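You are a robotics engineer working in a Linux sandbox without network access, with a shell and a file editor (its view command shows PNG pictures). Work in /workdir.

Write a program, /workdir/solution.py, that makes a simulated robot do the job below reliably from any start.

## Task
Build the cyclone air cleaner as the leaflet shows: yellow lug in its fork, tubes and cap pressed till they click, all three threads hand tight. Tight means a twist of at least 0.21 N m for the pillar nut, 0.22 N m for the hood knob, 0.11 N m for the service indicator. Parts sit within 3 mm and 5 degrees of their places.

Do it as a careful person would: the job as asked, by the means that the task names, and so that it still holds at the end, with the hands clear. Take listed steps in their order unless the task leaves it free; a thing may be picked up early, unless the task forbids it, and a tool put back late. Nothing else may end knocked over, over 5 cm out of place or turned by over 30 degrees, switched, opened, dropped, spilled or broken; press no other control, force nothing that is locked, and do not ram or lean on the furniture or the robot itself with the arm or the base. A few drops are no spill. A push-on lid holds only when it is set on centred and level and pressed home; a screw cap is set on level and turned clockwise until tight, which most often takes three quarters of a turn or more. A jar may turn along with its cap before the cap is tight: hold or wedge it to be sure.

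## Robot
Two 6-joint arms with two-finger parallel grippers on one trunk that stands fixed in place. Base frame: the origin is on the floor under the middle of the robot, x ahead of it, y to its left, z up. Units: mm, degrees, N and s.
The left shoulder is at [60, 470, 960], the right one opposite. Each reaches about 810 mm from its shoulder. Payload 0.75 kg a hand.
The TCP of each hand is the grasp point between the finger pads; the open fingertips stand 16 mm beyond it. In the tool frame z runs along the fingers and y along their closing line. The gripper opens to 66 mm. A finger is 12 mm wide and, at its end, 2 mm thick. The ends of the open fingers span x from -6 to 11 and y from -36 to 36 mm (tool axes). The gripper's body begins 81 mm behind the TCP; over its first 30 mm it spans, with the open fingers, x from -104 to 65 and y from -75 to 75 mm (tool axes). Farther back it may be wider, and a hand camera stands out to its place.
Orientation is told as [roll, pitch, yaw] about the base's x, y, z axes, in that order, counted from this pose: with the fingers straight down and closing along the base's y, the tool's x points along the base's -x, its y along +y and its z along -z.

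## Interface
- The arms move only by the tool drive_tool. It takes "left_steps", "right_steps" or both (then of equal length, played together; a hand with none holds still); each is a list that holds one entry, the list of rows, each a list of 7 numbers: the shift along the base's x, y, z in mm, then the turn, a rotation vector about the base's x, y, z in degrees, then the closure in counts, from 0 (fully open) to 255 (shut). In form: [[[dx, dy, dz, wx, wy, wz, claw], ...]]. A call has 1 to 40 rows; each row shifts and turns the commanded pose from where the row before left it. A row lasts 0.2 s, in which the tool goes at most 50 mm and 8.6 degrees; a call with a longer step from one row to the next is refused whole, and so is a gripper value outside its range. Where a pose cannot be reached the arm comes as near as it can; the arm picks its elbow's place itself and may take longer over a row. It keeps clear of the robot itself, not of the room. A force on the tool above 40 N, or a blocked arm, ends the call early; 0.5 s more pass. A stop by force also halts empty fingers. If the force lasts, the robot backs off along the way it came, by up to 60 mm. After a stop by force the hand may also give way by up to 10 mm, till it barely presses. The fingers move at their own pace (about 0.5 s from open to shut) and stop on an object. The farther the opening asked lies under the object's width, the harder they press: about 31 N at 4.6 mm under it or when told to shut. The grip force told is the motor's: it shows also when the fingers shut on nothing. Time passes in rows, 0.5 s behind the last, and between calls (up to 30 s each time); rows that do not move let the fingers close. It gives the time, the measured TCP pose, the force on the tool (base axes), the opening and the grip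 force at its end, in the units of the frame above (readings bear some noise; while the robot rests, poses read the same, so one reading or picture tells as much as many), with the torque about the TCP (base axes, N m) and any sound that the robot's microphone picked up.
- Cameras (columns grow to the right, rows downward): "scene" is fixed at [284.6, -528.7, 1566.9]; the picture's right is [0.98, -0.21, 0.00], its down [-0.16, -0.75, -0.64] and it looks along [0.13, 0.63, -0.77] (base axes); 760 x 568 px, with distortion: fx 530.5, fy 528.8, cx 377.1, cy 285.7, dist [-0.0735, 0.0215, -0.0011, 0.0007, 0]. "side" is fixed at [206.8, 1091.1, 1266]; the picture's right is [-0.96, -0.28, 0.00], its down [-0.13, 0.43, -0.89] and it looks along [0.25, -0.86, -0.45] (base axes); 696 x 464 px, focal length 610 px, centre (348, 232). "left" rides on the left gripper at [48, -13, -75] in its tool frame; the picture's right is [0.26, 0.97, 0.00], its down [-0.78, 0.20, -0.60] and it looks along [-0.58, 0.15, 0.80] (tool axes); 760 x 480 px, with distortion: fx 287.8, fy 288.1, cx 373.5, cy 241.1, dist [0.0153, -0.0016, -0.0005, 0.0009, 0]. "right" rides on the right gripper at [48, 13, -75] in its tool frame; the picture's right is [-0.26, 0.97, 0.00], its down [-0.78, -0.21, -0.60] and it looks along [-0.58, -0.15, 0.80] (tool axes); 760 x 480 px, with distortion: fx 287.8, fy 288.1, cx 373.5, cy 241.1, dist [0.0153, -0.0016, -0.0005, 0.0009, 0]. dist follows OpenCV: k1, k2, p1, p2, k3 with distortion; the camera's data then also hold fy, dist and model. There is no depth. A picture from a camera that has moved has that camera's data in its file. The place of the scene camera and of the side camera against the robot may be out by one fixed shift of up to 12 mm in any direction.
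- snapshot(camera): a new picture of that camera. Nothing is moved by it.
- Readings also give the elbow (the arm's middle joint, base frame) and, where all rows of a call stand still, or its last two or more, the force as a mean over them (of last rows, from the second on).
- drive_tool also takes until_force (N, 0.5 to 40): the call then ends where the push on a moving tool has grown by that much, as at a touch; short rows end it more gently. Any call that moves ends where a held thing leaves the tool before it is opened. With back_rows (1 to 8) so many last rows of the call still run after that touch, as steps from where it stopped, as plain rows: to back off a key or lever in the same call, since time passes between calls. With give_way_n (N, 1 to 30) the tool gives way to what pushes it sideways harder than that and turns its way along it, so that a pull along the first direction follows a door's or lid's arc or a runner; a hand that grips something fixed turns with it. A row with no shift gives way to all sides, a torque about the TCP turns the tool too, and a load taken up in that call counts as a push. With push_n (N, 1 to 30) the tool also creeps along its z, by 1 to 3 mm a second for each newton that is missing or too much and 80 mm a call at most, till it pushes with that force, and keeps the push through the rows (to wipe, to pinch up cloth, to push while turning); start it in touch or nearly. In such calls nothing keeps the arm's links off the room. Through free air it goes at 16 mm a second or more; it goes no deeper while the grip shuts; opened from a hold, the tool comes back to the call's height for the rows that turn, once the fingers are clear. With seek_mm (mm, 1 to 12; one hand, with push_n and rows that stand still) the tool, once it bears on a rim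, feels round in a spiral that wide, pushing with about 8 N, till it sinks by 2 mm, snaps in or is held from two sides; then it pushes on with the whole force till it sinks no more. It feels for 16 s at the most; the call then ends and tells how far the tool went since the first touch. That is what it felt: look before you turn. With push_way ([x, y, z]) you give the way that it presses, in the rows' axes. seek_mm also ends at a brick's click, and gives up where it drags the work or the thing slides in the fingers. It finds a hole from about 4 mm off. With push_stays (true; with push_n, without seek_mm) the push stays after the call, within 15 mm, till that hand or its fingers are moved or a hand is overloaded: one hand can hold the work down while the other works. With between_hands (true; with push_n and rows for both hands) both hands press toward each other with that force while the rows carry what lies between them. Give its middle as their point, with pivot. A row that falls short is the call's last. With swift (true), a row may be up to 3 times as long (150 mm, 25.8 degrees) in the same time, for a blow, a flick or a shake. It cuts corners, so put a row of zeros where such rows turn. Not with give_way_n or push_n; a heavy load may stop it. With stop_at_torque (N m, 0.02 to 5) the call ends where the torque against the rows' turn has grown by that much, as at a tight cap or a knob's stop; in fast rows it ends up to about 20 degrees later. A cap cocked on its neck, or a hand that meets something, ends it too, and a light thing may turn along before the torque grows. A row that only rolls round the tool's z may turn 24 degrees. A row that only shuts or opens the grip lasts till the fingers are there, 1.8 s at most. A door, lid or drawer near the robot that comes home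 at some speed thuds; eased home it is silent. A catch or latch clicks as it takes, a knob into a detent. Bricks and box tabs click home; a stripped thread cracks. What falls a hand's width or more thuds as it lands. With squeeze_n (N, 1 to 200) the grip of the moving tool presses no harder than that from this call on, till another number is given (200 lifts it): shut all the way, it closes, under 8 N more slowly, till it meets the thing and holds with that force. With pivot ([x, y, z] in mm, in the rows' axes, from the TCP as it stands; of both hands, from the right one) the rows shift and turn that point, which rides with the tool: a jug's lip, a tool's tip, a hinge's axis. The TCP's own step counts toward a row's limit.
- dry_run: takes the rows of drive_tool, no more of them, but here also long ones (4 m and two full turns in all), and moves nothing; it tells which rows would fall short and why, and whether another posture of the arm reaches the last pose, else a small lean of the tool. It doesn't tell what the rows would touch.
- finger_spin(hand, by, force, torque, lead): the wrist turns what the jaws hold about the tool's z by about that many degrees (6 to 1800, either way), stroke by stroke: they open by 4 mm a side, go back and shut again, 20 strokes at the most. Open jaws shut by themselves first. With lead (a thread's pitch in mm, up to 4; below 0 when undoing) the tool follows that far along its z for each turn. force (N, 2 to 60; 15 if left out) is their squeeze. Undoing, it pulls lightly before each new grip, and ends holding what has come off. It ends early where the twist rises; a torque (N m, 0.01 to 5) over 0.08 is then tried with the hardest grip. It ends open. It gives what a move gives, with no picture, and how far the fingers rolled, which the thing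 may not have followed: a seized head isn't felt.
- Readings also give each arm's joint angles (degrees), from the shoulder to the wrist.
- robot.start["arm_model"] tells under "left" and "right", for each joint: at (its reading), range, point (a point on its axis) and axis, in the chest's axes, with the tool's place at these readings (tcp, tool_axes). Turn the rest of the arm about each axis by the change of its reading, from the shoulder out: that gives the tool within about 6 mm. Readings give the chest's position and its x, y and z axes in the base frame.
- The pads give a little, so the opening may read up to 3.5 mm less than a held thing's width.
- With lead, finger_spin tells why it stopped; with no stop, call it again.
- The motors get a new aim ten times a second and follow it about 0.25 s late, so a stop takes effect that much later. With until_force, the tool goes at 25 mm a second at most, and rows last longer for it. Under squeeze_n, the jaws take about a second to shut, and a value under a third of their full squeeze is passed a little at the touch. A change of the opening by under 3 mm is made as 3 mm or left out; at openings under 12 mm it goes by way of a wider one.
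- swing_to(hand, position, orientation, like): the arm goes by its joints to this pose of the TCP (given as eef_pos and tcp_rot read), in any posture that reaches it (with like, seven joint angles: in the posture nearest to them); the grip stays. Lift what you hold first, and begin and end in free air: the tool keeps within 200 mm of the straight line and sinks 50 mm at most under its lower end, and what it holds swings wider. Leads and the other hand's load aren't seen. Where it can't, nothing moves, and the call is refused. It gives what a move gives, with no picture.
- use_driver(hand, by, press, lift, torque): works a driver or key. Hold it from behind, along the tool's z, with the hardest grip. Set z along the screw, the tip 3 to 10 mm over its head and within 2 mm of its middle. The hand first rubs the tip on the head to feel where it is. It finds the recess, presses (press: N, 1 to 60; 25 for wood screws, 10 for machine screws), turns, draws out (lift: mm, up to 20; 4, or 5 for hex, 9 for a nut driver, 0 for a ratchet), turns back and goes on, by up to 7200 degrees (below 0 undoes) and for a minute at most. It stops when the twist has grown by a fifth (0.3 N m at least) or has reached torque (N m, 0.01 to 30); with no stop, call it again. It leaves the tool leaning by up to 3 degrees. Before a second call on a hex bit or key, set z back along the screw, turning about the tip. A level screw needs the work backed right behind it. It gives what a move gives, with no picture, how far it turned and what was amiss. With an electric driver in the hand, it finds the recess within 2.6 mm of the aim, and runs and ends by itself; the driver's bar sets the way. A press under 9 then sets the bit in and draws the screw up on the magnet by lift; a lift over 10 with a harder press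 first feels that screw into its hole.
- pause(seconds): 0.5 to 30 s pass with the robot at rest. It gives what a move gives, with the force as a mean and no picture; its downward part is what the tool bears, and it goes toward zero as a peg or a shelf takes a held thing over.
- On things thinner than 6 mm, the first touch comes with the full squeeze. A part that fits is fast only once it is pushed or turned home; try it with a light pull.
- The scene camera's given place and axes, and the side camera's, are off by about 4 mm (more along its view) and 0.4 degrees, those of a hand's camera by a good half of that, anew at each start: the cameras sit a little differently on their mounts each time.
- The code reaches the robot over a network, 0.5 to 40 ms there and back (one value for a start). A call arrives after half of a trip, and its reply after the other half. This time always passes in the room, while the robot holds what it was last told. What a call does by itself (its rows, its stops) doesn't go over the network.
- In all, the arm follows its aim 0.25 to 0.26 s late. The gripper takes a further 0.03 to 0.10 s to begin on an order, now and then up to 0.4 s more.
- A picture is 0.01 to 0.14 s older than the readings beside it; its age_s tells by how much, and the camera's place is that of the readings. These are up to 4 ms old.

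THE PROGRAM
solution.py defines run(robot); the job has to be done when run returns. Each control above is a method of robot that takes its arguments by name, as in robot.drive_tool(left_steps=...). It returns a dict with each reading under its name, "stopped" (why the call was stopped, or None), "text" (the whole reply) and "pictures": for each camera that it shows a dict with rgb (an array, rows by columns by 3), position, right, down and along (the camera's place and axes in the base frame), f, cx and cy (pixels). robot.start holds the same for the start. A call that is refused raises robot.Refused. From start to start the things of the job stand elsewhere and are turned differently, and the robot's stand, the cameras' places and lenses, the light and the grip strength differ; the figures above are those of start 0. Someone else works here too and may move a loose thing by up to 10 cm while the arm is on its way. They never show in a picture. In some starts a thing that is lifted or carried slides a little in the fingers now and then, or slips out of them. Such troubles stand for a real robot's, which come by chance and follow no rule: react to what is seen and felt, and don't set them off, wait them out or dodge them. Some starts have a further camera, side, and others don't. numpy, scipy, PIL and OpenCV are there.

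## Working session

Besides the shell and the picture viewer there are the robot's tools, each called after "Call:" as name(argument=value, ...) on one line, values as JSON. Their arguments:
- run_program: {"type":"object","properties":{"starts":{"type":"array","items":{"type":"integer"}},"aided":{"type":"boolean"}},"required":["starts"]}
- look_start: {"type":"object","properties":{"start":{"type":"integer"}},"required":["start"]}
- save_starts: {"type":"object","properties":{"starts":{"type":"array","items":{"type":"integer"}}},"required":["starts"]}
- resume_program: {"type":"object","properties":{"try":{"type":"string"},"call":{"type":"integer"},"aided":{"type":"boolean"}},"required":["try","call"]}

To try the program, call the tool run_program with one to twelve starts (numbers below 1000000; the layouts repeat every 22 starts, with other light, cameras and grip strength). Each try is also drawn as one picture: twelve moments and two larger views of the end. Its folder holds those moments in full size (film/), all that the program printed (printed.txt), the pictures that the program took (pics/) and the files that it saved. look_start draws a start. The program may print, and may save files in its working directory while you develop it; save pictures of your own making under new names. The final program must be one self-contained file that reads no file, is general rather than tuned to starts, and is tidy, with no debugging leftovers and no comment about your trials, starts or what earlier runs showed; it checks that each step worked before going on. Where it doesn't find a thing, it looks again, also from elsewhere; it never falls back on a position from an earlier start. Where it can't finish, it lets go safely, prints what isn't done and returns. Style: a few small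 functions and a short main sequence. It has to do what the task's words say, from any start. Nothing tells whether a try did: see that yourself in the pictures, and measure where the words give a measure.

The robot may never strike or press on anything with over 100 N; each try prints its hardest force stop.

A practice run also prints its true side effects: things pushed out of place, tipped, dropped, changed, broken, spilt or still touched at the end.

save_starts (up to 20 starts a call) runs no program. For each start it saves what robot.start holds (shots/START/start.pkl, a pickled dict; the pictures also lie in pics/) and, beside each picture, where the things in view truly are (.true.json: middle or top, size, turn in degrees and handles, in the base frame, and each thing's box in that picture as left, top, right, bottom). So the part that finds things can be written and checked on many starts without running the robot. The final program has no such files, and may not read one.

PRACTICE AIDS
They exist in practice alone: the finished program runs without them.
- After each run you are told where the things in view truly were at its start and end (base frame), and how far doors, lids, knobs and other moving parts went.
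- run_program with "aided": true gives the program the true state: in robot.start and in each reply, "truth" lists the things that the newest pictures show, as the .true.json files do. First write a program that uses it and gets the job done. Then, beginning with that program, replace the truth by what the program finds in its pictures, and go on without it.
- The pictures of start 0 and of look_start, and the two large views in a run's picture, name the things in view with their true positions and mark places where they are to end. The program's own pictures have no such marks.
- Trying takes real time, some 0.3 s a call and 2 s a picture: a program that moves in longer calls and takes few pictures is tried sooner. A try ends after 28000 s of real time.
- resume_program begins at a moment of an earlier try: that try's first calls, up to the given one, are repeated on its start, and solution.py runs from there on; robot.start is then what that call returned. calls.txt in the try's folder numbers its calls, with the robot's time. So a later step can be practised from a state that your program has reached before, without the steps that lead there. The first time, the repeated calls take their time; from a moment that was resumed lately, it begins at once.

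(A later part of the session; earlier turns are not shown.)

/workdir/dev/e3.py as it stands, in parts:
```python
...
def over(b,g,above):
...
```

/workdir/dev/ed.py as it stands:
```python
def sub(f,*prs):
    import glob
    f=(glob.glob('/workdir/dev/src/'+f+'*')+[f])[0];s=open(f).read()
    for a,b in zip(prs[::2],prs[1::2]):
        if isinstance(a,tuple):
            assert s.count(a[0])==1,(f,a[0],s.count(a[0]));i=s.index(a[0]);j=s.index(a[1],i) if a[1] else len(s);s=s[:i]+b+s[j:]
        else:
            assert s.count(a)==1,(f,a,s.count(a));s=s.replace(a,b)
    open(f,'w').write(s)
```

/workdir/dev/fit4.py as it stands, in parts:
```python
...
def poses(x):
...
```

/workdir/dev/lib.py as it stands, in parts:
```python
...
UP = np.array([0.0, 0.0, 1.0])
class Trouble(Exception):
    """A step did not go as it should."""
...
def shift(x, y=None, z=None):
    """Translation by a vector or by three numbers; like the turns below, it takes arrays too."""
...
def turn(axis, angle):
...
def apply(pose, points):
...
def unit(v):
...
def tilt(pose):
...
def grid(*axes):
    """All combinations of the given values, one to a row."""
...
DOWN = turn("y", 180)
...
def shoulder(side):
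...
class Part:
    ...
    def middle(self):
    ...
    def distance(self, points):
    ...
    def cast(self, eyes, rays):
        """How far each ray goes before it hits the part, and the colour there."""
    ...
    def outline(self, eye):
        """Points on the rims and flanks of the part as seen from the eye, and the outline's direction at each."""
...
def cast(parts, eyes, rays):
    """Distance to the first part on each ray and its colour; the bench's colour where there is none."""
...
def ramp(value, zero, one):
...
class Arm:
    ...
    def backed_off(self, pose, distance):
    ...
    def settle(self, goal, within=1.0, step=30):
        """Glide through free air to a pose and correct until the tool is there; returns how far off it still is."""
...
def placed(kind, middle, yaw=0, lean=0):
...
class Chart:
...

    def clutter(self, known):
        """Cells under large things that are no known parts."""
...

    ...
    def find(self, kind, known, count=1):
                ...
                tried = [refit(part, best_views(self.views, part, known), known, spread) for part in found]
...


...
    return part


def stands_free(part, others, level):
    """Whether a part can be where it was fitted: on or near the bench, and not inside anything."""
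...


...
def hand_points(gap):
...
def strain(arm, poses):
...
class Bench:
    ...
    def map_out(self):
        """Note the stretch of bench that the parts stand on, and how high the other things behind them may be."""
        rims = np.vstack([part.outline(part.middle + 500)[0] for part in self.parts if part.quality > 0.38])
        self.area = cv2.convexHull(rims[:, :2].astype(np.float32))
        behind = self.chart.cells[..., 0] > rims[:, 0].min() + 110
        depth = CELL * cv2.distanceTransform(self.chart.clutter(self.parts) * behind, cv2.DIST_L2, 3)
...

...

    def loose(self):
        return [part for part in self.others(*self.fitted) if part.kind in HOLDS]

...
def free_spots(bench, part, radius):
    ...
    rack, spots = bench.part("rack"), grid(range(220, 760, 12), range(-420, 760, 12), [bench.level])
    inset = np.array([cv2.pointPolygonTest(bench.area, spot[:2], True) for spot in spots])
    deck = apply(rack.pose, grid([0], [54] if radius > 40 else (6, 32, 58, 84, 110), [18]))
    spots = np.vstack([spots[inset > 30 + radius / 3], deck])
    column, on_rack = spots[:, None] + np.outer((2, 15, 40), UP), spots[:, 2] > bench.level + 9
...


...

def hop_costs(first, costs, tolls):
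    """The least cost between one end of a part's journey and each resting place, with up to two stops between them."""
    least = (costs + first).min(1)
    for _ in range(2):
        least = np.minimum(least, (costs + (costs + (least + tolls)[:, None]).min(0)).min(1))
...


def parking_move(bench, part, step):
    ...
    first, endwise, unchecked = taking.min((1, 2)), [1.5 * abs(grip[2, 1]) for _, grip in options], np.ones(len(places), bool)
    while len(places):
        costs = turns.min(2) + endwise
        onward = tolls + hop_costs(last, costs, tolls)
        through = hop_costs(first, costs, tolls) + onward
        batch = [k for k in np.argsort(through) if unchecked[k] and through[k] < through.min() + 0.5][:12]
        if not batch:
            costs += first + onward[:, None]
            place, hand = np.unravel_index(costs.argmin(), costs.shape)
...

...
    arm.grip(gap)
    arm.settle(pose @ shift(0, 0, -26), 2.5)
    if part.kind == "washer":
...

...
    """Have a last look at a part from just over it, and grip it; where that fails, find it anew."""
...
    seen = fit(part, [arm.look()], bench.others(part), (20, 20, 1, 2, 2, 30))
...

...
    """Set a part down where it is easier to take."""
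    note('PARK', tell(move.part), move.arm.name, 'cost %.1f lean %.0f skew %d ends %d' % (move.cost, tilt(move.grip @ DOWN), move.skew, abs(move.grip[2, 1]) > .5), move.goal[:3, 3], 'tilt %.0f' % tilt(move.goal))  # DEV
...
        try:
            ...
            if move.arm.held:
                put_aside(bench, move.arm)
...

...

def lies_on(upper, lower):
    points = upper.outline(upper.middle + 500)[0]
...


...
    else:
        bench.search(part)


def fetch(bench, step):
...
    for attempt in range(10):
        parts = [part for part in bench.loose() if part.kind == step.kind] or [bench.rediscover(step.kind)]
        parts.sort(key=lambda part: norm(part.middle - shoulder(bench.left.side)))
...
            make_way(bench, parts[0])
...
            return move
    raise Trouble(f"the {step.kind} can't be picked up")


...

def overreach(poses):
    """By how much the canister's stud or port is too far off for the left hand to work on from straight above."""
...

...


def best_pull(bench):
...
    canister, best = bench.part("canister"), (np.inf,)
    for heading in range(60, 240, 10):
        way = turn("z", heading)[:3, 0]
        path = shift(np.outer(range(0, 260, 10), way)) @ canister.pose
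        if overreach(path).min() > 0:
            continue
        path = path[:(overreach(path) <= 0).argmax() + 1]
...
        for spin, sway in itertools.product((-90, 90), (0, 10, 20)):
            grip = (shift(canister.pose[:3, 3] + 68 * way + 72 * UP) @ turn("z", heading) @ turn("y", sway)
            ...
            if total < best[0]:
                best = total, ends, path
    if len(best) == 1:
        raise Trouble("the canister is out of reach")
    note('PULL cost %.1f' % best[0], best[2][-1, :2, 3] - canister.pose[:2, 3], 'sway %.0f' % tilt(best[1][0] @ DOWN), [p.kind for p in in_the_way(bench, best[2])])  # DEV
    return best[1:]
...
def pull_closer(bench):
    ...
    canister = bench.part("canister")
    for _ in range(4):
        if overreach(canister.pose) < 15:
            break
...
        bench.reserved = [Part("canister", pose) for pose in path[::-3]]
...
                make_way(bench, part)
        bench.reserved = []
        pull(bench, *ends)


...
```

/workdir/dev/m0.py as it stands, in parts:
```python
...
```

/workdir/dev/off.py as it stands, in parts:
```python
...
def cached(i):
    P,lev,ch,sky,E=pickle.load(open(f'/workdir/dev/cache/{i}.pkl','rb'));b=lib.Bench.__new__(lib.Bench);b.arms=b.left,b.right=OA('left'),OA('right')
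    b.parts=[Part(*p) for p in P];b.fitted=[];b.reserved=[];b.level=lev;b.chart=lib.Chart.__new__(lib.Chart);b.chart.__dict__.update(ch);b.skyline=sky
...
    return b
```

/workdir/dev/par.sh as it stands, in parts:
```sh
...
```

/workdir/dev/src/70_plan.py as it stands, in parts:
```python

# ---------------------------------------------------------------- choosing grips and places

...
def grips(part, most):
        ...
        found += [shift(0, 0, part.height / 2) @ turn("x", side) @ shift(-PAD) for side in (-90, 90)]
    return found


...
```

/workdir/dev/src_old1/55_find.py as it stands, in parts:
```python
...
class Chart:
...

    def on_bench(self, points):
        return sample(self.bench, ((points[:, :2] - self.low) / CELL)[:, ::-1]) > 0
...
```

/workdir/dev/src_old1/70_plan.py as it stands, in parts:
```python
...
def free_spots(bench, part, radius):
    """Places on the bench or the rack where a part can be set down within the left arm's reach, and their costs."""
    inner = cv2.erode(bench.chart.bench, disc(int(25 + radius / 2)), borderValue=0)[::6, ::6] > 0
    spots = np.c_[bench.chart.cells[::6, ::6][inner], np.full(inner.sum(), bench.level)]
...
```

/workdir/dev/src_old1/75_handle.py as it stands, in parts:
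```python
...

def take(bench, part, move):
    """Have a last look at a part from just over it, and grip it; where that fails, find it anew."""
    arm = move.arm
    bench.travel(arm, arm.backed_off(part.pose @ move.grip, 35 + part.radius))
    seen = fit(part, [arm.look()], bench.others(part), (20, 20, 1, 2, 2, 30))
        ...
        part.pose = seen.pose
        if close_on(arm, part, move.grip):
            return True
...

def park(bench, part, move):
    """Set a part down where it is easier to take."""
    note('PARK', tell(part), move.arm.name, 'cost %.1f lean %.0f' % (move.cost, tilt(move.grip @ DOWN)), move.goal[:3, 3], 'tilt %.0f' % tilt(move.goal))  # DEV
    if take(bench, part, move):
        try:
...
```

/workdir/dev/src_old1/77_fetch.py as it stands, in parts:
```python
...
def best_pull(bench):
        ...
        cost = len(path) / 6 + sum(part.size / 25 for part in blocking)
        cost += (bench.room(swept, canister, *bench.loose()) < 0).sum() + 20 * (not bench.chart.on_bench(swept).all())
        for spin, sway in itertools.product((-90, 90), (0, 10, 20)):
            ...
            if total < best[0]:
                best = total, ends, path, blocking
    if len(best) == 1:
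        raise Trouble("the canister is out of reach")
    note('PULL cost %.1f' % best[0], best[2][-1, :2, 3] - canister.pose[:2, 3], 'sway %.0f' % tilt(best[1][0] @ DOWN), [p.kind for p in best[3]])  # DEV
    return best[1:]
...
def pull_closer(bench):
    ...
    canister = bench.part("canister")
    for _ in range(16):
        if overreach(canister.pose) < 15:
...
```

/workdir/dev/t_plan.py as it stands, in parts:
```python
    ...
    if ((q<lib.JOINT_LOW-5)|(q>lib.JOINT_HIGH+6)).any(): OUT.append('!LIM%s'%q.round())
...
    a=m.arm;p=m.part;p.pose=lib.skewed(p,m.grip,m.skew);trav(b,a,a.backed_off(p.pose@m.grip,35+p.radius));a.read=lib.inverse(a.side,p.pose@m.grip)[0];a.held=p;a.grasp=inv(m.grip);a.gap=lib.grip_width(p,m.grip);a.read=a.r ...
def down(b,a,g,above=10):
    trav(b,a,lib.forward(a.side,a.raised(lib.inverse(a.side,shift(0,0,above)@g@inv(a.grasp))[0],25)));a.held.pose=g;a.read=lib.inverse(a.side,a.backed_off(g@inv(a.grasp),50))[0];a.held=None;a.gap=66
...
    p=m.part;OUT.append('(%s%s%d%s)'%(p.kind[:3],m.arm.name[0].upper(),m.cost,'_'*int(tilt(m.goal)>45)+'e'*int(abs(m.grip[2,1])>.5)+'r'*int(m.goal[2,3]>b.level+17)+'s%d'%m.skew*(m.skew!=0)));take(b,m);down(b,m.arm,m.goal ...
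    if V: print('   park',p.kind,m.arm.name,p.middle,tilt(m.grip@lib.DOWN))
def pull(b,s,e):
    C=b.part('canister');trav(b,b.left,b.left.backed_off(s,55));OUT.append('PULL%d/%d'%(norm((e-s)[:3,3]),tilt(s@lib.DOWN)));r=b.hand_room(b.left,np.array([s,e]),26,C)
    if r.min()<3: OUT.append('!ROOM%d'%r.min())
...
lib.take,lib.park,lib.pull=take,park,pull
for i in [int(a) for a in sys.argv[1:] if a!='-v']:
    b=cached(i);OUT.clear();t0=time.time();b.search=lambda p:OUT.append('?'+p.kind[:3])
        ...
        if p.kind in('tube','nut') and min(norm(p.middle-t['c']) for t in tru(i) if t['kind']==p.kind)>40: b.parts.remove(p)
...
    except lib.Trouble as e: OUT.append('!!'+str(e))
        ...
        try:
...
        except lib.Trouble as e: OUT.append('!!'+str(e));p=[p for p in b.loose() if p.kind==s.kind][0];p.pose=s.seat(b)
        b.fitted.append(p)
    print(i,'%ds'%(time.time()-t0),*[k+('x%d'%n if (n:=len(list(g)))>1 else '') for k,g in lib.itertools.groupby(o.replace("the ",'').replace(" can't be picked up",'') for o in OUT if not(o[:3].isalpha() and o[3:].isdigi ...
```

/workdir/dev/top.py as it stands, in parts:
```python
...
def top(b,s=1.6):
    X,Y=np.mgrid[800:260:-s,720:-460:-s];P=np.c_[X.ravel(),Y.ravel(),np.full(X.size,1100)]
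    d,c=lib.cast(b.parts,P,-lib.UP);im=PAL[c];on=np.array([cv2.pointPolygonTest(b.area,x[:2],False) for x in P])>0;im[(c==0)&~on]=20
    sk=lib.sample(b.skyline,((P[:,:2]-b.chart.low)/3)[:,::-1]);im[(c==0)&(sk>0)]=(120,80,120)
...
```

View /workdir/v/a.png

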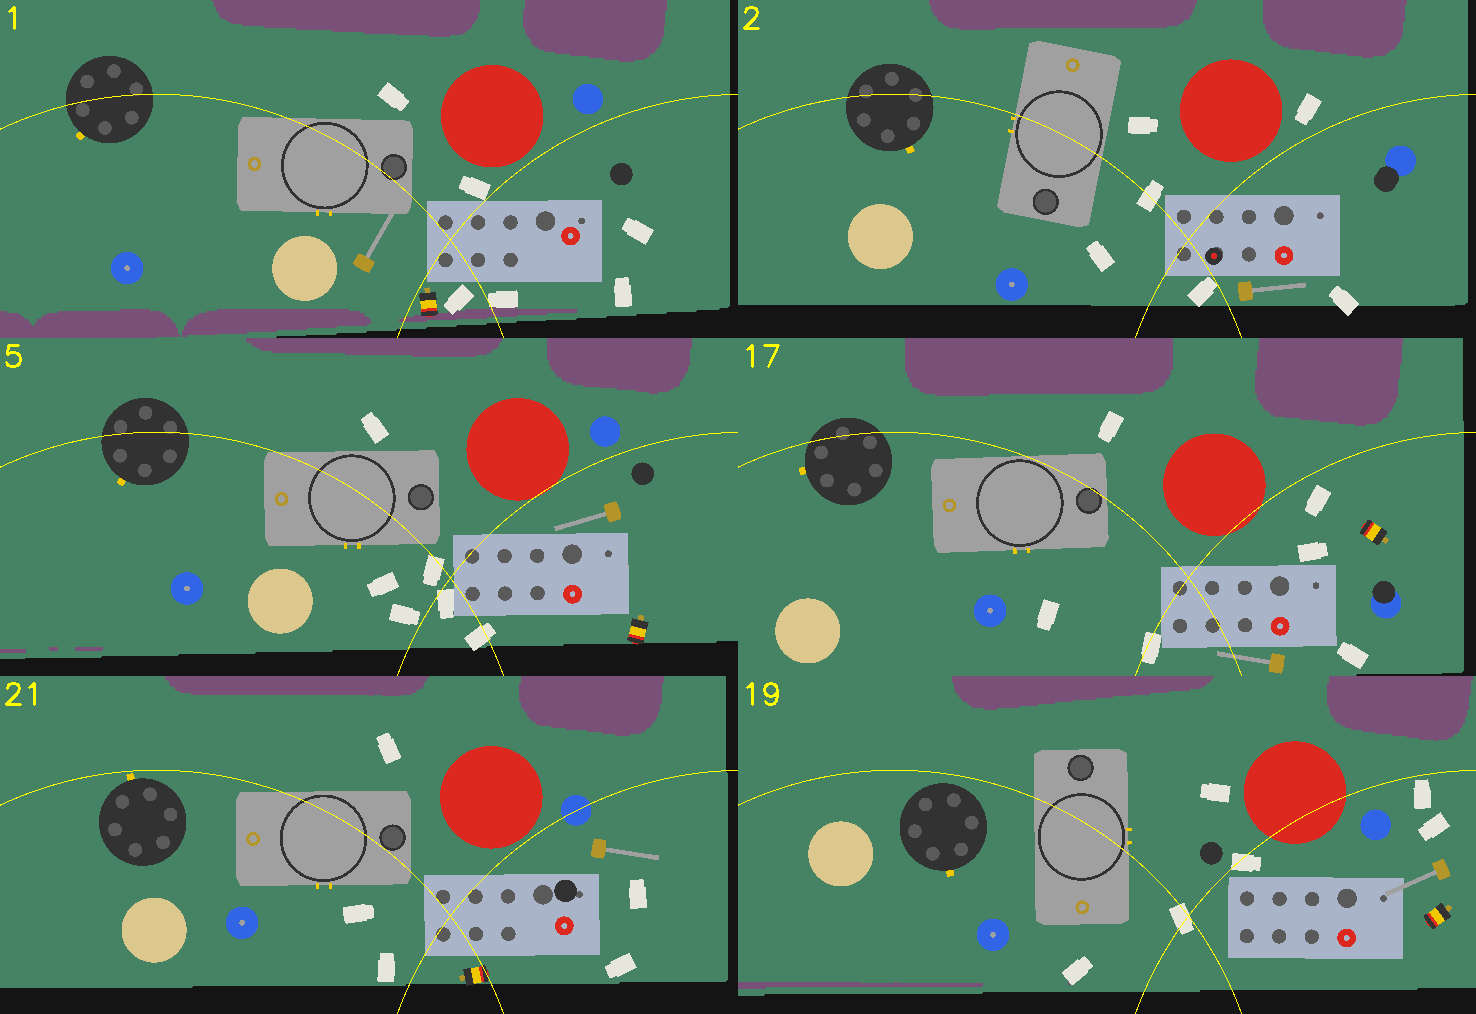

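```bash
cd /workdir/dev; export OMP_NUM_THREADS=1 OPENBLAS_NUM_THREADS=1; grep -c hop_costs src/70_plan.py; cat > /tmp/e.py <<'E'
import sys; sys.path.insert(0,'/workdir/dev')
from ed import sub
sub('77', ('def make_way', '# -------'), '''def lies_on(upper, lower):
    points = upper.outline(upper.middle + 500)[0]
    return upper.middle[2] > lower.middle[2] + 4 and np.isfinite(cast([lower], points, -UP)[0]).mean() > 0.15


def make_way(bench, part, depth=2):
    """Move a part to a handier place; or first what lies on it, or the neighbour that keeps the hand from it."""
    near = sorted(bench.loose(), key=lambda other: norm(other.middle - part.middle) - other.size * (other is not part))
    near = [other for other in near if other is not part][:3]
    blocking = [other for other in near if lies_on(other, part)]
    move = parking_move(bench, part, next(step for step in STEPS if step.kind == part.kind))
    if not blocking and (cost := taking_costs(bench, part).min()) > 12:
        costs = [taking_costs(bench, part, other).min() for other in near]
        blocking = [near[k] for k in np.argsort(costs) if costs[k] + 7 < cost]
    if blocking and depth:
        bench.reserved.append(placed("hood", (*part.middle[:2], bench.level + 18)))
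        make_way(bench, blocking[0], depth - 1)
        bench.reserved.pop()
    elif np.isfinite(move.cost):
        park(bench, move)
    else:
        bench.search(part)


def fetch(bench, step):
    """Get a part for this step into the left hand, gripped so that it can be fitted; returns the move."""
    for attempt in range(10):
        parts = [part for part in bench.loose() if part.kind == step.kind] or [bench.rediscover(step.kind)]
        parts.sort(key=lambda part: norm(part.middle - shoulder(bench.left.side)))
        move = min(Move() if any(lies_on(other, part) for other in bench.loose()) else fitting_move(bench, part, step)
                   for part in parts[:3])
        note('FETCH', tell(move.part or parts[0]), 'cost %.1f' % move.cost, 'lean %.0f' % tilt(move.grip @ DOWN) if move.arm else '')  # DEV
        if move.cost > 8 + attempt and not move.cost < parking_move(bench, parts[0], step).cost + attempt:
            make_way(bench, parts[0])
        elif take(bench, move):
            return move
    raise Trouble(f"the {step.kind} can't be picked up")


def gather(bench):
    """Move the parts that the cleaner, once it has grown tall, would keep the hands from."""
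    tower = [Part(step.kind, step.seat(bench)) for step in STEPS if step.kind in ("nut", "head")]
    for part in 2 * [part for part in bench.loose() if part.kind in ("tube", "hood", "knob")]:
        bench.parts += tower
        cut_off = taking_costs(bench, part).min() > taking_costs(bench, part, *tower).min() + 5
        bench.parts = bench.others(*tower)
        if cut_off:
            make_way(bench, part)


''', ' + 20 * (not bench.chart.on_bench(swept).all())', '',
('    for _ in range(16):', None), '''    for _ in range(4):
        if overreach(canister.pose) < 15:
            break
        ends, path = best_pull(bench)
        bench.reserved = [Part("canister", pose) for pose in path[::-3]]
        for _ in range(12):
            for part in in_the_way(bench, path)[:1]:
                make_way(bench, part)
        bench.reserved = []
        pull(bench, *ends)
''', ('def best_pull', '        for spin, sway'), '''def in_the_way(bench, path):
    """The things that the canister's plate would run into on its way through these poses."""
    swept = apply(path[1:], grid(np.linspace(-140, 140, 24), np.linspace(-75, 75, 14), [8])).reshape(-1, 3)
    return [part for part in bench.others(bench.part("canister")) if part.distance(swept).min() < 6]


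def best_pull(bench):
    """The cheapest way to slide the canister by its rim: the tool's first and last pose, and the canister's poses."""
    canister, best = bench.part("canister"), (np.inf,)
    for heading in range(60, 240, 10):
        way = turn("z", heading)[:3, 0]
        path = shift(np.outer(range(0, 260, 10), way)) @ canister.pose
        if overreach(path).min() > 0:
            continue
        path = path[:(overreach(path) <= 0).argmax() + 1]
        cost = len(path) / 6 + sum(99 if part.kind == "rack" else part.size / 25 for part in in_the_way(bench, path))
''', 'best = total, ends, path, blocking', 'best = total, ends, path', ", [p.kind for p in best[3]])", ", [p.kind for p in in_the_way(bench, best[2])])")
sub('75', ('def close_on', '    arm.settle(pose @ shift(0, 0, -26)'), '''def close_on(bench, move):
    """Put the open fingers around a part, off centre if it is cramped, and shut them; tells whether they hold it."""
    arm, part, grip = move.arm, move.part, move.grip
    part.pose = skewed(part, grip, move.skew)
    ways = [(part.pose @ grip @ shift(0, aside, 0), opening(part, grip, move.skew) - less)
            for aside, less in ((0, 0), (-1.5, 0), (1.5, 0), (-3, 0), (3, 0), (0, 5))]
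    pose, gap = max(ways, key=lambda way: min(bench.hand_room(arm, *way, part).round(), 2))
    arm.grip(gap)
''', 'def take(bench, part, move):', 'def take(bench, move):', '''    arm = move.arm
    bench.travel(arm, arm.backed_off(part.pose @ move.grip, 35 + part.radius))''', '''    arm, part = move.arm, move.part
    bench.travel(arm, arm.backed_off(skewed(part, move.grip, move.skew) @ move.grip, 35 + part.radius))''', 'close_on(arm, part, move.grip)', 'close_on(bench, move)',
'def park(bench, part, move):', 'def park(bench, move):', "tell(part), move.arm.name, 'cost %.1f lean %.0f' % (move.cost, tilt(move.grip @ DOWN))", "tell(move.part), move.arm.name, 'cost %.1f lean %.0f skew %d ends %d' % (move.cost, tilt(move.grip @ DOWN), move.skew, abs(move.grip[2, 1]) > .5)", 'if take(bench, part, move):', 'if take(bench, move):', '''                put_aside(bench, move.arm)
            bench.search(part)''', '''                put_aside(bench, move.arm)
            bench.search(move.part)''')
sub('55', 'def stands_free', '''def grounded(part, level):
    """The part, lifted or lowered onto the bench or the rack if it was fitted only a little off them."""
    lowest = part.outline(part.middle + 500)[0][:, 2].min() - level
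    for deck in (0, 18):
        if abs(lowest - deck) < 3.5:
            part.pose = shift(0, 0, deck - lowest) @ part.pose
    return part


def stands_free''', '        return found\n', '        return [grounded(part, self.level) for part in found]\n', ('    def on_bench', '    def clutter'), '')
sub('off.py', "b.skyline=sky\n", """b.skyline=sky
    for p in b.parts: lib.grounded(p,lev)
    b.chart.clutter=lambda k:np.uint8(sky>0);b.map_out()
""")
sub('top.py','on=b.chart.on_bench(P)',"on=np.array([cv2.pointPolygonTest(b.area,x[:2],False) for x in P])>0")
sub('t_plan.py', 'def take(b,p,m):\n    a=m.arm;', 'def take(b,m):\n    a=m.arm;p=m.part;p.pose=lib.skewed(p,m.grip,m.skew);', "def park(b,p,m):\n    OUT.append('(%s%s%d%s)'%(p.kind[:3],m.arm.name[0].upper(),m.cost,'_' if tilt(m.goal)>45 else ''));take(b,p,m)", "def park(b,m):\n    p=m.part;OUT.append('(%s%s%d%s)'%(p.kind[:3],m.arm.name[0].upper(),m.cost,'_'*int(tilt(m.goal)>45)+'e'*int(abs(m.grip[2,1])>.5)+'r'*int(m.goal[2,3]>b.level+17)+'s%d'%m.skew*(m.skew!=0)));take(b,m)",
'b.hand_room(np','b.hand_room(b.left,np', 'try: lib.pull_closer(b)', "try: lib.pull_closer(b);OUT.append('G');lib.gather(b);OUT.append('|')",
("            fm=lib.fitting_move", "        except lib.Trouble as e: OUT.append('!!'+str(e));p="), "            m=lib.fetch(b,s);p=m.part;down(b,b.left,m.goal,s.above);OUT.append('%s%d'%(s.kind[:3],m.cost))\n", 'lib.fitting_move=fm;','', 'print(i,*[k', "print(i,'%ds'%(time.time()-t0),*[k")
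E
python /tmp/e.py && python mk.py m0.py && (python t_plan.py 1 > /tmp/o1 2>&1 & python t_plan.py 21; wait; cat /tmp/o1)
```

```text
3
21 116s PULL70/0 G | (capR6) (indR8_r) (wasR10) (nutR9r) (tubL8_) ?tubx10 !!tube (tubR7_) (tubR7_r) ?hoox10 !!hood (knoR5)
1 112s (nutL11_) PULL60/0 G (tubL12_e) | (capR4) (indL9_) (wasR9) (nutL8r) (tubL9_) (tubL8_) (tubR17_es12) (tubR7_r)x2 (hooR5r) (knoR4)
```

```bash
cd /workdir/dev; export OMP_NUM_THREADS=1 OPENBLAS_NUM_THREADS=1; python -m cProfile -s tottime t_plan.py 1 | head -22 | cut -c1-150; python -m cProfile -s cumtime t_plan.py 1 | grep lib.py | head -14 | cut -c1-150
```

```text
1 154s (nutL11_) PULL60/0 G (tubL12_e) | (capR4) (indL9_) (wasR9) (nutL8r) (tubL9_) (tubL8_) (tubR17_es12) (tubR7_r)x2 (hooR5r) (knoR4)
         94499992 function calls (94471553 primitive calls) in 155.927 seconds

   Ordered by: internal time

   ncalls  tottime  percall  cumtime  percall filename:lineno(function)
  6200928   23.912    0.000   23.912    0.000 {method 'reduce' of 'numpy.ufunc' objects}
   713041   19.853    0.000   33.687    0.000 lib.py:184(outside)
   713041   13.446    0.000   51.590    0.000 lib.py:218(distance)
    43899   13.314    0.000  107.637    0.002 lib.py:947(room)
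   857913    4.304    0.000    6.911    0.000 _linalg.py:2623(norm)
   713456    4.124    0.000   12.408    0.000 lib.py:206(radius)
   616745    3.959    0.000    5.714    0.000 _stride_tricks_impl.py:340(_broadcast_to)
  1433854    3.441    0.000    5.446    0.000 numeric.py:1420(normalize_axis_tuple)
    35748    3.126    0.000    8.302    0.000 lib.py:109(inverse)
   714080    2.929    0.000    6.443    0.000 lib.py:214(middle)
  1430403    2.808    0.000    6.595    0.000 lib.py:202(height)
   714081    2.474    0.000    8.978    0.000 numeric.py:1482(moveaxis)
    34152    2.235    0.000  139.694    0.004 lib.py:1102(pose_cost)
   238394    1.844    0.000    2.098    0.000 shape_base.py:380(stack)
   169198    1.746    0.000    2.576    0.000 function_base.py:26(linspace)
   194189    1.692    0.000   10.494    0.000 _function_base_impl.py:5134(meshgrid)
    34152    2.206    0.000  135.003    0.004 lib.py:1102(pose_cost)
    14539    0.772    0.000  122.719    0.008 lib.py:958(hand_room)
       15    0.001    0.000  112.382    7.492 lib.py:1339(fetch)
    43899   12.799    0.000  104.004    0.002 lib.py:947(room)
      111    0.491    0.004   95.025    0.856 lib.py:1118(taking_costs)
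       24    0.920    0.038   55.710    2.321 lib.py:1185(parking_move)
   713041   13.054    0.000   49.941    0.000 lib.py:218(distance)
       68    0.000    0.000   47.973    0.705 lib.py:1344(<genexpr>)
       42    0.005    0.000   47.622    1.134 lib.py:1136(fitting_move)
       13    0.002    0.000   43.391    3.338 lib.py:1320(make_way)
   713041   19.291    0.000   32.590    0.000 lib.py:184(outside)
        1    0.001    0.001   31.803   31.803 lib.py:1354(gather)
    14539    1.210    0.000   18.370    0.001 lib.py:861(hand_points)
   713406    1.501    0.000   16.537    0.000 lib.py:210(size)
```

```bash
cd /workdir/dev; export OMP_NUM_THREADS=1 OPENBLAS_NUM_THREADS=1; cat > /tmp/e.py <<'E'
import sys; sys.path.insert(0,'/workdir/dev')
from ed import sub
sub('10','from dataclasses import dataclass, field\n','from dataclasses import dataclass, field\nfrom functools import cache, cached_property\n')
sub('20','@property\n    def height','@cached_property\n    def height','@property\n    def radius','@cached_property\n    def radius','@property\n    def size','@cached_property\n    def size')
sub('60','def hand_points','@cache\ndef hand_points','in hand_points(gap))','in hand_points(round(gap)))',
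('        for part in self.others(*ignored):\n            near', '        return room.reshape'), '''        low, high = flat.min(0), flat.max(0)
        for part in self.others(*ignored):
            middle = part.middle
            if norm(middle - middle.clip(low, high)) < part.size + limit:
                near = np.flatnonzero(np.square(flat - middle) @ np.ones(3) < np.square(part.size + room.clip(0)))
                room[near] = np.minimum(room[near], part.distance(flat[near]))
''', 'def hand_room(self, arm, poses, gap, *ignored):','def hand_room(self, arm, poses, gap, *ignored, limit=30):',
('        return np.minimum.reduce([self.room(fingers','    def travel'), '''        rooms = [self.room(points, *ignored, limit=limit + margin).min(-1) - margin
                 for points, margin in ((fingers, 0), (body, 8), (forearm, 40))]
        return np.min([*rooms, 8 * (fingers[..., 2].min(-1) - self.level + 1), body[..., 2].min(-1) - self.level - 4], 0)

''')
sub('70','gap, *ignored)\n        cost[np','gap, *ignored, limit=12)\n        cost[np',
"    lowest = (poses[..., 2, :] @ grid((-104, 65), (-75, 75), [-81], [1]).T).min(-1)\n    cost[(cost > 8) | (lowest < bench.level + 2)] = np.inf\n    cost[cost < 9] += strain(arm, poses[cost < 9])[1]\n",
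"    cost[(cost > 8) | ((poses[..., 2, :] @ PALM.T).min(-1) < bench.level + 2)] = np.inf\n    if np.isfinite(cost).any():\n        cost[cost < 9] += strain(arm, poses[cost < 9])[1]\n",
'SKEWS =','PALM = grid((-104, 65), (-75, 75), [-81], [1])\nSKEWS =',
'def taking_costs(bench, part, *ignored):','def taking_costs(bench, part, *ignored, skews=SKEWS):','skews = SKEWS if abs(part.pose[2, 2]) < 0.5 and part.height < 50 else SKEWS[:1]','skews = skews if abs(part.pose[2, 2]) < 0.5 and part.height < 50 else [0]',
'taking_costs(bench, part)[:, 0, :, None]','taking_costs(bench, part, skews=[0])[:, 0, :, None]')
sub('77', ('    for part in 2 * [', '        if cut_off'), '''    for part in 2 * [part for part in bench.loose() if part.kind in ("tube", "hood", "knob")]:
        bench.parts += tower
        cost = taking_costs(bench, part).min()
        cut_off = cost > 5 and cost > taking_costs(bench, part, *tower).min() + 5
        bench.parts = bench.others(*tower)
''', 'def make_way(bench, part, depth=2):','def make_way(bench, part, depth=2, move=None):', '    move = parking_move(bench, part, next(step for step in STEPS if step.kind == part.kind))\n','', '''    elif np.isfinite(move.cost):
''','''    elif np.isfinite((move := move or parking_move(bench, part)).cost):
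''', '''        if move.cost > 8 + attempt and not move.cost < parking_move(bench, parts[0], step).cost + attempt:
            make_way(bench, parts[0])''', '''        if move.cost > 8 + attempt and not move.cost < (detour := parking_move(bench, parts[0])).cost + attempt:
            make_way(bench, parts[0], move=detour)''')
sub('70','def parking_move(bench, part, step):','def parking_move(bench, part):','    options, (places, tolls)','    step = next(step for step in STEPS if step.kind == part.kind)\n    options, (places, tolls)')
E
python /tmp/e.py && python mk.py m0.py && time ./par.sh t_plan.py
```

```text
0 26s (tubL7_r) PULL80/0 G | ?capx10 !!cap (indL29_s12) (indL7_) (wasR15) (nutR23_) (nutR15r) (nutL4) tub10 (tubL12_e) !LIM[ -2.  74.  31. -21. 124. 154.] (hooL6) (knoR5)
1 33s (nutL12_) PULL60/0 G (tubL12_e) | (capR4) (indL9_) (wasR9) (nutL8r) (tubL9_) (tubL8_) (tubR17_ers12) (tubR7_r)x2 (hooR5r) (knoR4)
2 17s (safL3) PULL140/0 G | (capR5) (nutL17_) (nutL7) tub10 (tubR8_r) (tubR9_r) (hooR5r) (knoR4)
3 26s (safL4) (tubL7_)x3 PULL130/0 G | (capR6) (indR10_r) (nutR16_r) (nutL10) (tubL12_e) (tubR13_r) (hooR7r) (knoR5)
4 32s PULL170/0 G | (capR4) (indR7_) (nutR14_) (nutL7) (tubL9_) (tubR8_r) (tubR7_r) (hooR5r) (knoR9_r) (knoL5)
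5 32s (maiL7r) PULL109/0 G (tubL17_e) | (capR20) (indR16_) (indR10_) (wasR7) (nutR34_) (nutL27r) (nutL5) tub7 (tubL11_e) (hooR5r) (knoR3)
6 31s (nutL36_) PULL50/0 G | (capR6) (indR7_r) (nutL11_) (nutL7) tub7 tub10 (tubL8_) (tubL11_e) (tubR7_) (hooR4r) (knoR4)
7 26s (safL4) PULL160/0 G | (capR6) (indR12_er) (wasR9) (nutL17_) (nutL7) (tubR7_)x4 (hooR11) (hooL5) (knoR4)
8 21s PULL80/0 G | (capR6) (indR17_er) (wasR10) (nutL11_) (nutL7) tub9 (tubR12_e) (tubR7_r) (tubR12_e) (hooR5r) (knoR4)
9 28s PULL60/0 G | (capR5) (indR7_r) (nutR19_r) (nutL8r) tub9 (tubL11_e) (tubL7_) (tubR11_r) (hooR4r) (knoR4)
10 29s (nutR30_) (tubL8_) PULL149/0 G | (capR16) (indR22_e) (indL9_) (wasR12) (nutR15r) (nutL5) (tubL7_) (tubL14_) (tubR11_) (tubR13_) ?hoox10 !!hood (knoL4)
11 27s (tubL7_) PULL99/0 G | (capR5) (indR15_) ind9 (wasR6) (tubL7_) (tubR13_er) (tubR7_r)x2 (hooR4r)
12 21s (tubL8_) PULL100/0 G | (capR7) (indR7_r) (nutR6r) tub10 (tubR7_r) (tubR7_) (hooR5r) (knoR4)
13 21s PULL209/0 G | (capR6) (indR7_r) (nutR14r) (tubL12_e) (tubR7_) (tubR7_r) (hooR5)
14 34s G | (capR4) (indR10_r) (wasR9) (nutR22_) (nutL11_) (nutL7) (tubL7_) (tubR8_)x2 (tubR13_e) (tubR7_) (hooR5r) (knoR3)
15 22s (tubL5_) (tubL6_) PULL180/0 G | (capR7) (indR10_) (wasR12) (nutR17) (nutR6) (tubL8_) (tubR8_r)x2 (hooR5r) (knoR9r) (knoL5)
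16 23s (safL3) PULL100/0 G | (capR9r) (indR6_r) (wasR13) (nutR16_r) (nutL6) (tubR9_r) (tubR8_r) (hooR5r) (knoR6)
17 37s PULL20/0 G | (knoR4) (capR6) (indR7_r) (nutL15_) (nutL7) tub7 (tubL12_e) (tubL22_s24) (tubR8_r) (tubR12_er) (tubR7_r) (hooL6)
18 30s (safL5) (tubL7_)x2 PULL140/0 G | (capR6) (indR12_er) (wasR6) (nutR13_) (nutR8) (tubR11_e) (tubR7_) (tubR6_) (hooR10r) (hooL6) (knoR3)
19 31s (tubL8_) PULL89/0 G | (capR5) (indR7_r) (wasR6) (nutR9) (tubL7_) (tubR15_e) (tubR13_) (tubR11) (tubR9_) (hooR11r) (hooL5) (knoR3)
20 24s (safL3) PULL59/0 G | (capR5) (indR9_r) (nutL12_) (nutL7) tub8 (tubL11_e) (tubR13_e) (tubR8_r) (tubR7_) (hooR7)
21 34s PULL70/0 G | (capR6) (indR8_r) (wasR10) (nutR9r) (tubL8_) ?tubx10 !!tube (tubR7_) (tubR7_r) (hooR13) (hooL8) (knoR5)
real	5m10.262s
user	8m1.383s
sys	0m0.995s
```

```bash
cd /workdir/dev; export OMP_NUM_THREADS=1 OPENBLAS_NUM_THREADS=1; sed -i "s/^for i in \[int(a) for a in sys.argv\[1:\] if a!='-v'\]:/for i in [int(a) for a in sys.argv[1:] if a!='-v']*(__name__=='__main__'):/" t_plan.py; cat > /tmp/t.py <<'E'
import sys;sys.path.insert(0,'/workdir/dev')
from t_plan import *
from top import top
ims=[]
for i in (0,5,10,21):
    b=cached(i);b.search=lambda p:0;lib.pull_closer(b);ims.append(lab(top(b),i,1));print(i,b.part('canister').middle)
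sheet(ims,2)
p=min(b.parts,key=lambda p:norm(p.middle[:2]-(685,99)));a=b.left;C=b.part('canister')
print(lib.taking_costs(b,p).min(),lib.taking_costs(b,p,C).min())
for g in lib.grips(p,135):
  for sk in lib.SKEWS:
    P=lib.skewed(p,g,sk)@lib.SPINS@g;s=lib.pose_cost(b,a,P)
    for k in np.flatnonzero(s<9):
        f,bo=(apply(P[k],x) for x in lib.hand_points(round(lib.opening(p,g,sk))))
        print(round(tilt(g@lib.DOWN)),abs(g[2,1])>.5,sk,'%.1f tilt %d'%(s[k],tilt(-P[k])),np.array([b.room(f,p).min(-1),f[...,2].min(-1)-b.level,b.room(bo,p).min(-1)-8,bo[...,2].min(-1)-b.level-4]))
E
python /tmp/t.py | head -40
```

```text
0 [520.5  280.46 791.67]
5 [506.89 261.16 794.94]
10 [448.16 210.92 795.38]
21 [517.2  268.96 793.56]
25.19632505267934 14.52971295589398
45 False -24 4.8 tilt 48 [23.81 -2.81 -3.66  3.34]
45 False -36 2.4 tilt 46 [34.84  0.98 -2.3  16.94]
45 False -36 4.7 tilt 48 [32.09 -4.18 -4.93  3.34]
52 False -12 8.1 tilt 47 [ 20.58  -5.01 -11.16   1.24]
52 False -24 7.9 tilt 47 [20.29 -6.76 -9.64  1.24]
```

View /workdir/v/a.png

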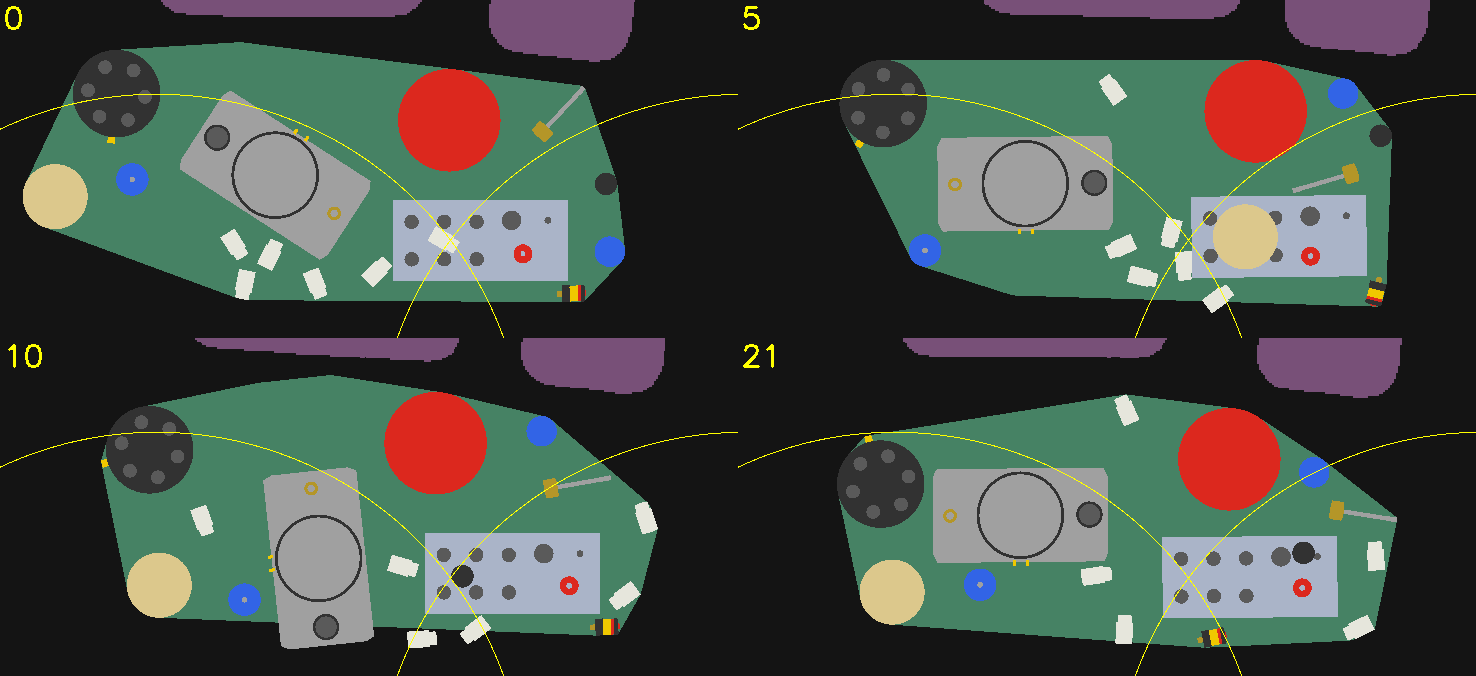

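```bash
cd /workdir/dev; export OMP_NUM_THREADS=1 OPENBLAS_NUM_THREADS=1; cat > /tmp/e.py <<'E'
import sys; sys.path.insert(0,'/workdir/dev')
from ed import sub
sub('60', '        self.area = cv2.convexHull(rims[:, :2].astype(np.float32))\n', '        self.area = np.quantile(apply(inv(self.part("rack").pose), rims)[:, :2], (0, 1), axis=0)\n',
'Note the stretch of bench that the parts stand on, and how high','Note the stretch of bench that the parts stand on, in the rack\'s axes, and how high', ' the other things behind them may be.', ' the things behind may be.',
'    def loose(self):', '''    @property
    def relay(self):
        """The spot on the rack that both hands reach."""
        return apply(self.part("rack").pose, (0, 70, 18))[0]

    def loose(self):''')
sub('70', '    inset = np.array([cv2.pointPolygonTest(bench.area, spot[:2], True) for spot in spots])\n', '    inset = ((apply(inv(rack.pose), spots)[:, None, :2] - bench.area) * [[1], [-1]]).min((1, 2))\n',
'30 + radius / 3', '25 + radius / 2',
'def hop_costs(first, costs, tolls):', 'def hop_costs(first, costs, tolls, extra=0):', '(costs + first).min(1)\n', '(costs + first).min(1) + extra\n',
'def parking_move(bench, part):', 'def parking_move(bench, part, for_long=False):', 'hop_costs(first, costs, tolls) + onward', 'hop_costs(first, costs, tolls, lingering) + onward', 'costs += first + onward[:, None]', 'costs += first + (onward + lingering)[:, None]',
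'    while len(places):', '    lingering = 9 * for_long * ramp(norm(places[:, :3, 3] - bench.relay, axis=1) - part.size, 170, 80)\n    while len(places):')
sub('77', ('def make_way', 'def fetch'), '''def obstacles(bench, part, move):
    """The parts that lie on this one, that keep the hand from it, or that leave no room to hand it over."""
    near = [other for other in bench.loose() if other is not part]
    near.sort(key=lambda other: other.distance(part.middle))
    yield from (other for other in near if lies_on(other, part))
    cost = taking_costs(bench, part).min()
    if cost > 12:
        yield from (other for other in near[:3] if taking_costs(bench, part, other).min() + 7 < cost)
    if move.cost > cost + 20:
        yield from sorted((other for other in near if other.distance(bench.relay) < 30 + part.radius),
                          key=lambda other: other.distance(bench.relay))


def make_way(bench, part, move=None, depth=2):
    """Move a part to a handier place, or first what stands in the way of that."""
    move = move or parking_move(bench, part, for_long=True)
    obstacle = depth and next(obstacles(bench, part, move), None)
    if obstacle:
        bench.reserved.append(placed("hood", (*part.middle[:2], bench.level + 18)))
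        make_way(bench, obstacle, depth=depth - 1)
        bench.reserved.pop()
    elif np.isfinite(move.cost):
        park(bench, move)
    else:
        bench.search(part)


''', 'move=detour', 'detour', '("nut", "head")', '("cap", "indicator", "nut", "head")',
('def overreach', 'def in_the_way'), '''def misplacement(bench, poses):
    """By how much the canister's stud, port or outlet is too far off for the left hand to work on from straight above,
    or too near to where that hand has to lean to reach a part behind it."""
    spots = (apply(poses, [(0, 0, 0), (-112.5, 0, 0), (110.5, 0, 0)]) - shoulder(-1))[..., :2]
    excess = norm(spots, axis=-1) - [500, 560, 580]
    for part in bench.loose():
        way = (part.middle - shoulder(-1))[:2]
        if norm(way) > 650 and part.middle[1] > 20 and part.height < 50:
            excess = np.maximum(excess, [175, 130, 130] - norm(spots - way + 70 * unit(way), axis=-1))
    return excess.max(-1).clip(0)


''', ('        if overreach(path).min()', '        for spin, sway'), '''        path = path[:misplacement(bench, path[1:]).argmin() + 2]
        cost = len(path) / 6 + misplacement(bench, path[-1]) / 3
        cost += sum(99 if part.kind == "rack" else part.size / 25 for part in in_the_way(bench, path))
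''', 'overreach(canister.pose) < 15', 'misplacement(bench, canister.pose) < 15')
sub('top.py', "np.array([cv2.pointPolygonTest(b.area,x[:2],False) for x in P])>0", "((apply(inv(b.part('rack').pose),P)[:,None,:2]-b.area)*[[1],[-1]]).min((1,2))>0")
E
python /tmp/e.py && python mk.py m0.py && time ./par.sh t_plan.py
```

```text
0 20s (tubL6_) PULL80/0 G | (capR9r) (indR8_r) (wasR10) (nutR14_r) (nutL8r) tub11 (tubL12_e) (hooL6) (knoR5)
1 29s (nutL14_) PULL150/0 G | (capR4) (indL8_) (wasR9) (nutL12_) (nutL7) tub7 (tubL8_) (tubR16_es12) (tubL11_e) (tubR7_r)x2 (hooR5r) (knoR4)
2 15s (safL4) PULL140/0 G | (capR5) (nutL17_) (nutL7) (tubR7_r) (tubR8_) (hooR5r) (knoR4)
3 30s (safL4) (tubL6_)x2 (tubL7_) PULL130/0 G | (capR6) (indR10_r) (nutR16_r) (nutL11) (tubL12_e) (tubR13_r) (hooR7r) (knoR4)
4 27s PULL170/0 G | (capR4) (indR7_) (nutR14_) (nutL7) (tubL9_) (tubR8_r) (tubR7_r) (hooR5r) (knoR9_r) (knoL5)
5 27s (maiL16r) (safL3) PULL190/0 G | (capR8) (indR14_) (wasR7) (nutR20_) (nutL14_) (nutL8) (tubL11_e) (tubL16_es12) (hooR5) (knoR3)
6 25s (nutL27_) PULL50/0 G | (capR6) (indR7_r) (nutL10r) tub7 tub10 (tubL8_) (tubL11_e) (tubR7_) (hooR4r) (knoR4)
7 20s (safL4) PULL160/0 G | (capR4) (indR11_er) (wasR9) (nutL17_) (nutL7) (tubR7_)x3 (tubR6_) (hooR6) (knoR4)
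8 31s PULL80/0 G | (capR5) (indL17_e) (wasR10) (nutL11_) (nutL7) tub9 (tubR12_e) (tubR7_r) (tubR12_e) (hooR5r) (knoR3)
9 29s PULL60/0 G | (capR5) (indR7_r) (nutR19_r) (nutL8r) tub9 (tubL11_e) (tubL7_) (tubR11_r) (hooR4r) (knoR4)
10 51s ?knox12 PULL149/0 G (tubL21_es-12) | (capR16) (indR21_e) (indL7_) (wasR12) (nutL11_) (nutL7) (tubL7_) (tubL14_) (tubR10_) (tubR12_) ?hoox10 !!hood (knoL4)
11 22s (tubL6_) PULL99/0 G | (capR5) (indR14_) ind9 (wasR6) (tubR13_er) (tubR7_r)x2 (hooR4r)
12 28s (tubL7_) PULL100/0 G | (capR7) (indR7_r) (nutR6r) (tubL7_) tub10 (tubR7_r) (tubR7_) (hooR5r) (knoR4)
13 23s PULL209/0 G | (capR6) (indR7_r) (nutR14r) (tubL12_e) (tubR7_) (tubR6_) (hooR5)
14 31s G | (capR4) (indR10_r) (wasR9) (nutR22_) (nutL13_) (nutL7) (tubL7_) (tubR8_)x2 (tubR13_e) (tubR7_) (hooR5r) (knoR3)
15 22s (tubL5_)x2 PULL180/0 G | (capR7) (indL10_) (wasR12) (nutR17) (nutR6) (tubL8_) (tubR8_r)x2 (hooR5r) (knoR8)
16 17s (safL3) PULL100/0 G | (capR9r) (indR6_r) (wasR13) (nutR16_r) (nutL6) (tubR9_r) (tubR8_r) (hooR5r) (knoR6)
17 22s PULL90/0 G | (knoR5) (capR5) (indR6_r) (nutL15_) (nutL7) (tubL12_e) (tubL9_) (tubR8_r) (tubR12_er) (tubR7_r) (hooR5r)
18 40s (safL4) (tubL7_)x2 PULL140/0 G | (capR4) (indL12_e) (wasR6) (nutR13_) (nutR8) (tubL12_) (tubR12_e) (tubR7_) (tubR6_) (hooR9r) (hooL5) (knoR3)
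19 26s (tubL6_) PULL89/0 G | (capR5) (indR7_r) (wasR5) (nutR9) (tubL7_) (tubR15_e) (tubR13_) (tubR11) (tubR9_) (hooR11r) (hooL5) (knoR3)
20 47s (safL3) PULL59/0 G | (capR5) (indR9_r) (nutL12_) (nutL7) tub8 (tubL11_e) (tubR13_e) (tubR8_r) (tubR7_) (hooR7)
21 37s (safL3) (tubL7_) PULL70/0 G | (capR7) (indR7_r) (wasR10) (nutR9r) ?tubx10 !!tube (tubR7_r)x2 (hooR11) (hooL6) (knoR5)
real	5m23.048s
user	8m33.712s
sys	0m0.834s
```

```bash
cd /workdir/dev; export OMP_NUM_THREADS=1 OPENBLAS_NUM_THREADS=1; cat > /tmp/t.py <<'E'
import sys;sys.path.insert(0,'/workdir/dev')
from t_plan import *
from top import top
b=cached(10);ims=[top(b)]
for k in('nut','knob'):
    p=b.part(k);m=lib.parking_move(b,p,True);print(k,p.middle,tilt(p.pose),p.quality,lib.taking_costs(b,p).min(),m.cost,[o.kind for o in lib.obstacles(b,p,m)])
b=cached(21);b.search=lambda p:0;lib.pull_closer(b);ims.append(top(b));sheet(ims,2)
p=min(b.parts,key=lambda p:norm(p.middle[:2]-(685,99)));C=b.part('canister');print(lib.misplacement(b,C.pose),lib.taking_costs(b,p).min(),lib.taking_costs(b,p,C).min(),lib.parking_move(b,p).cost)
E
python /tmp/t.py
```

```text
nut [408.22 143.54 752.11] 97.39788921364922 0.4292196540708671 0.2318924975163228 28.739124402022192 ['knob']
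knob [419.57 -19.09 770.52] 0.4570021766023484 0.6150719897402318 0.876873964583246 inf []
0.0 inf 14.52971295589398 inf
```

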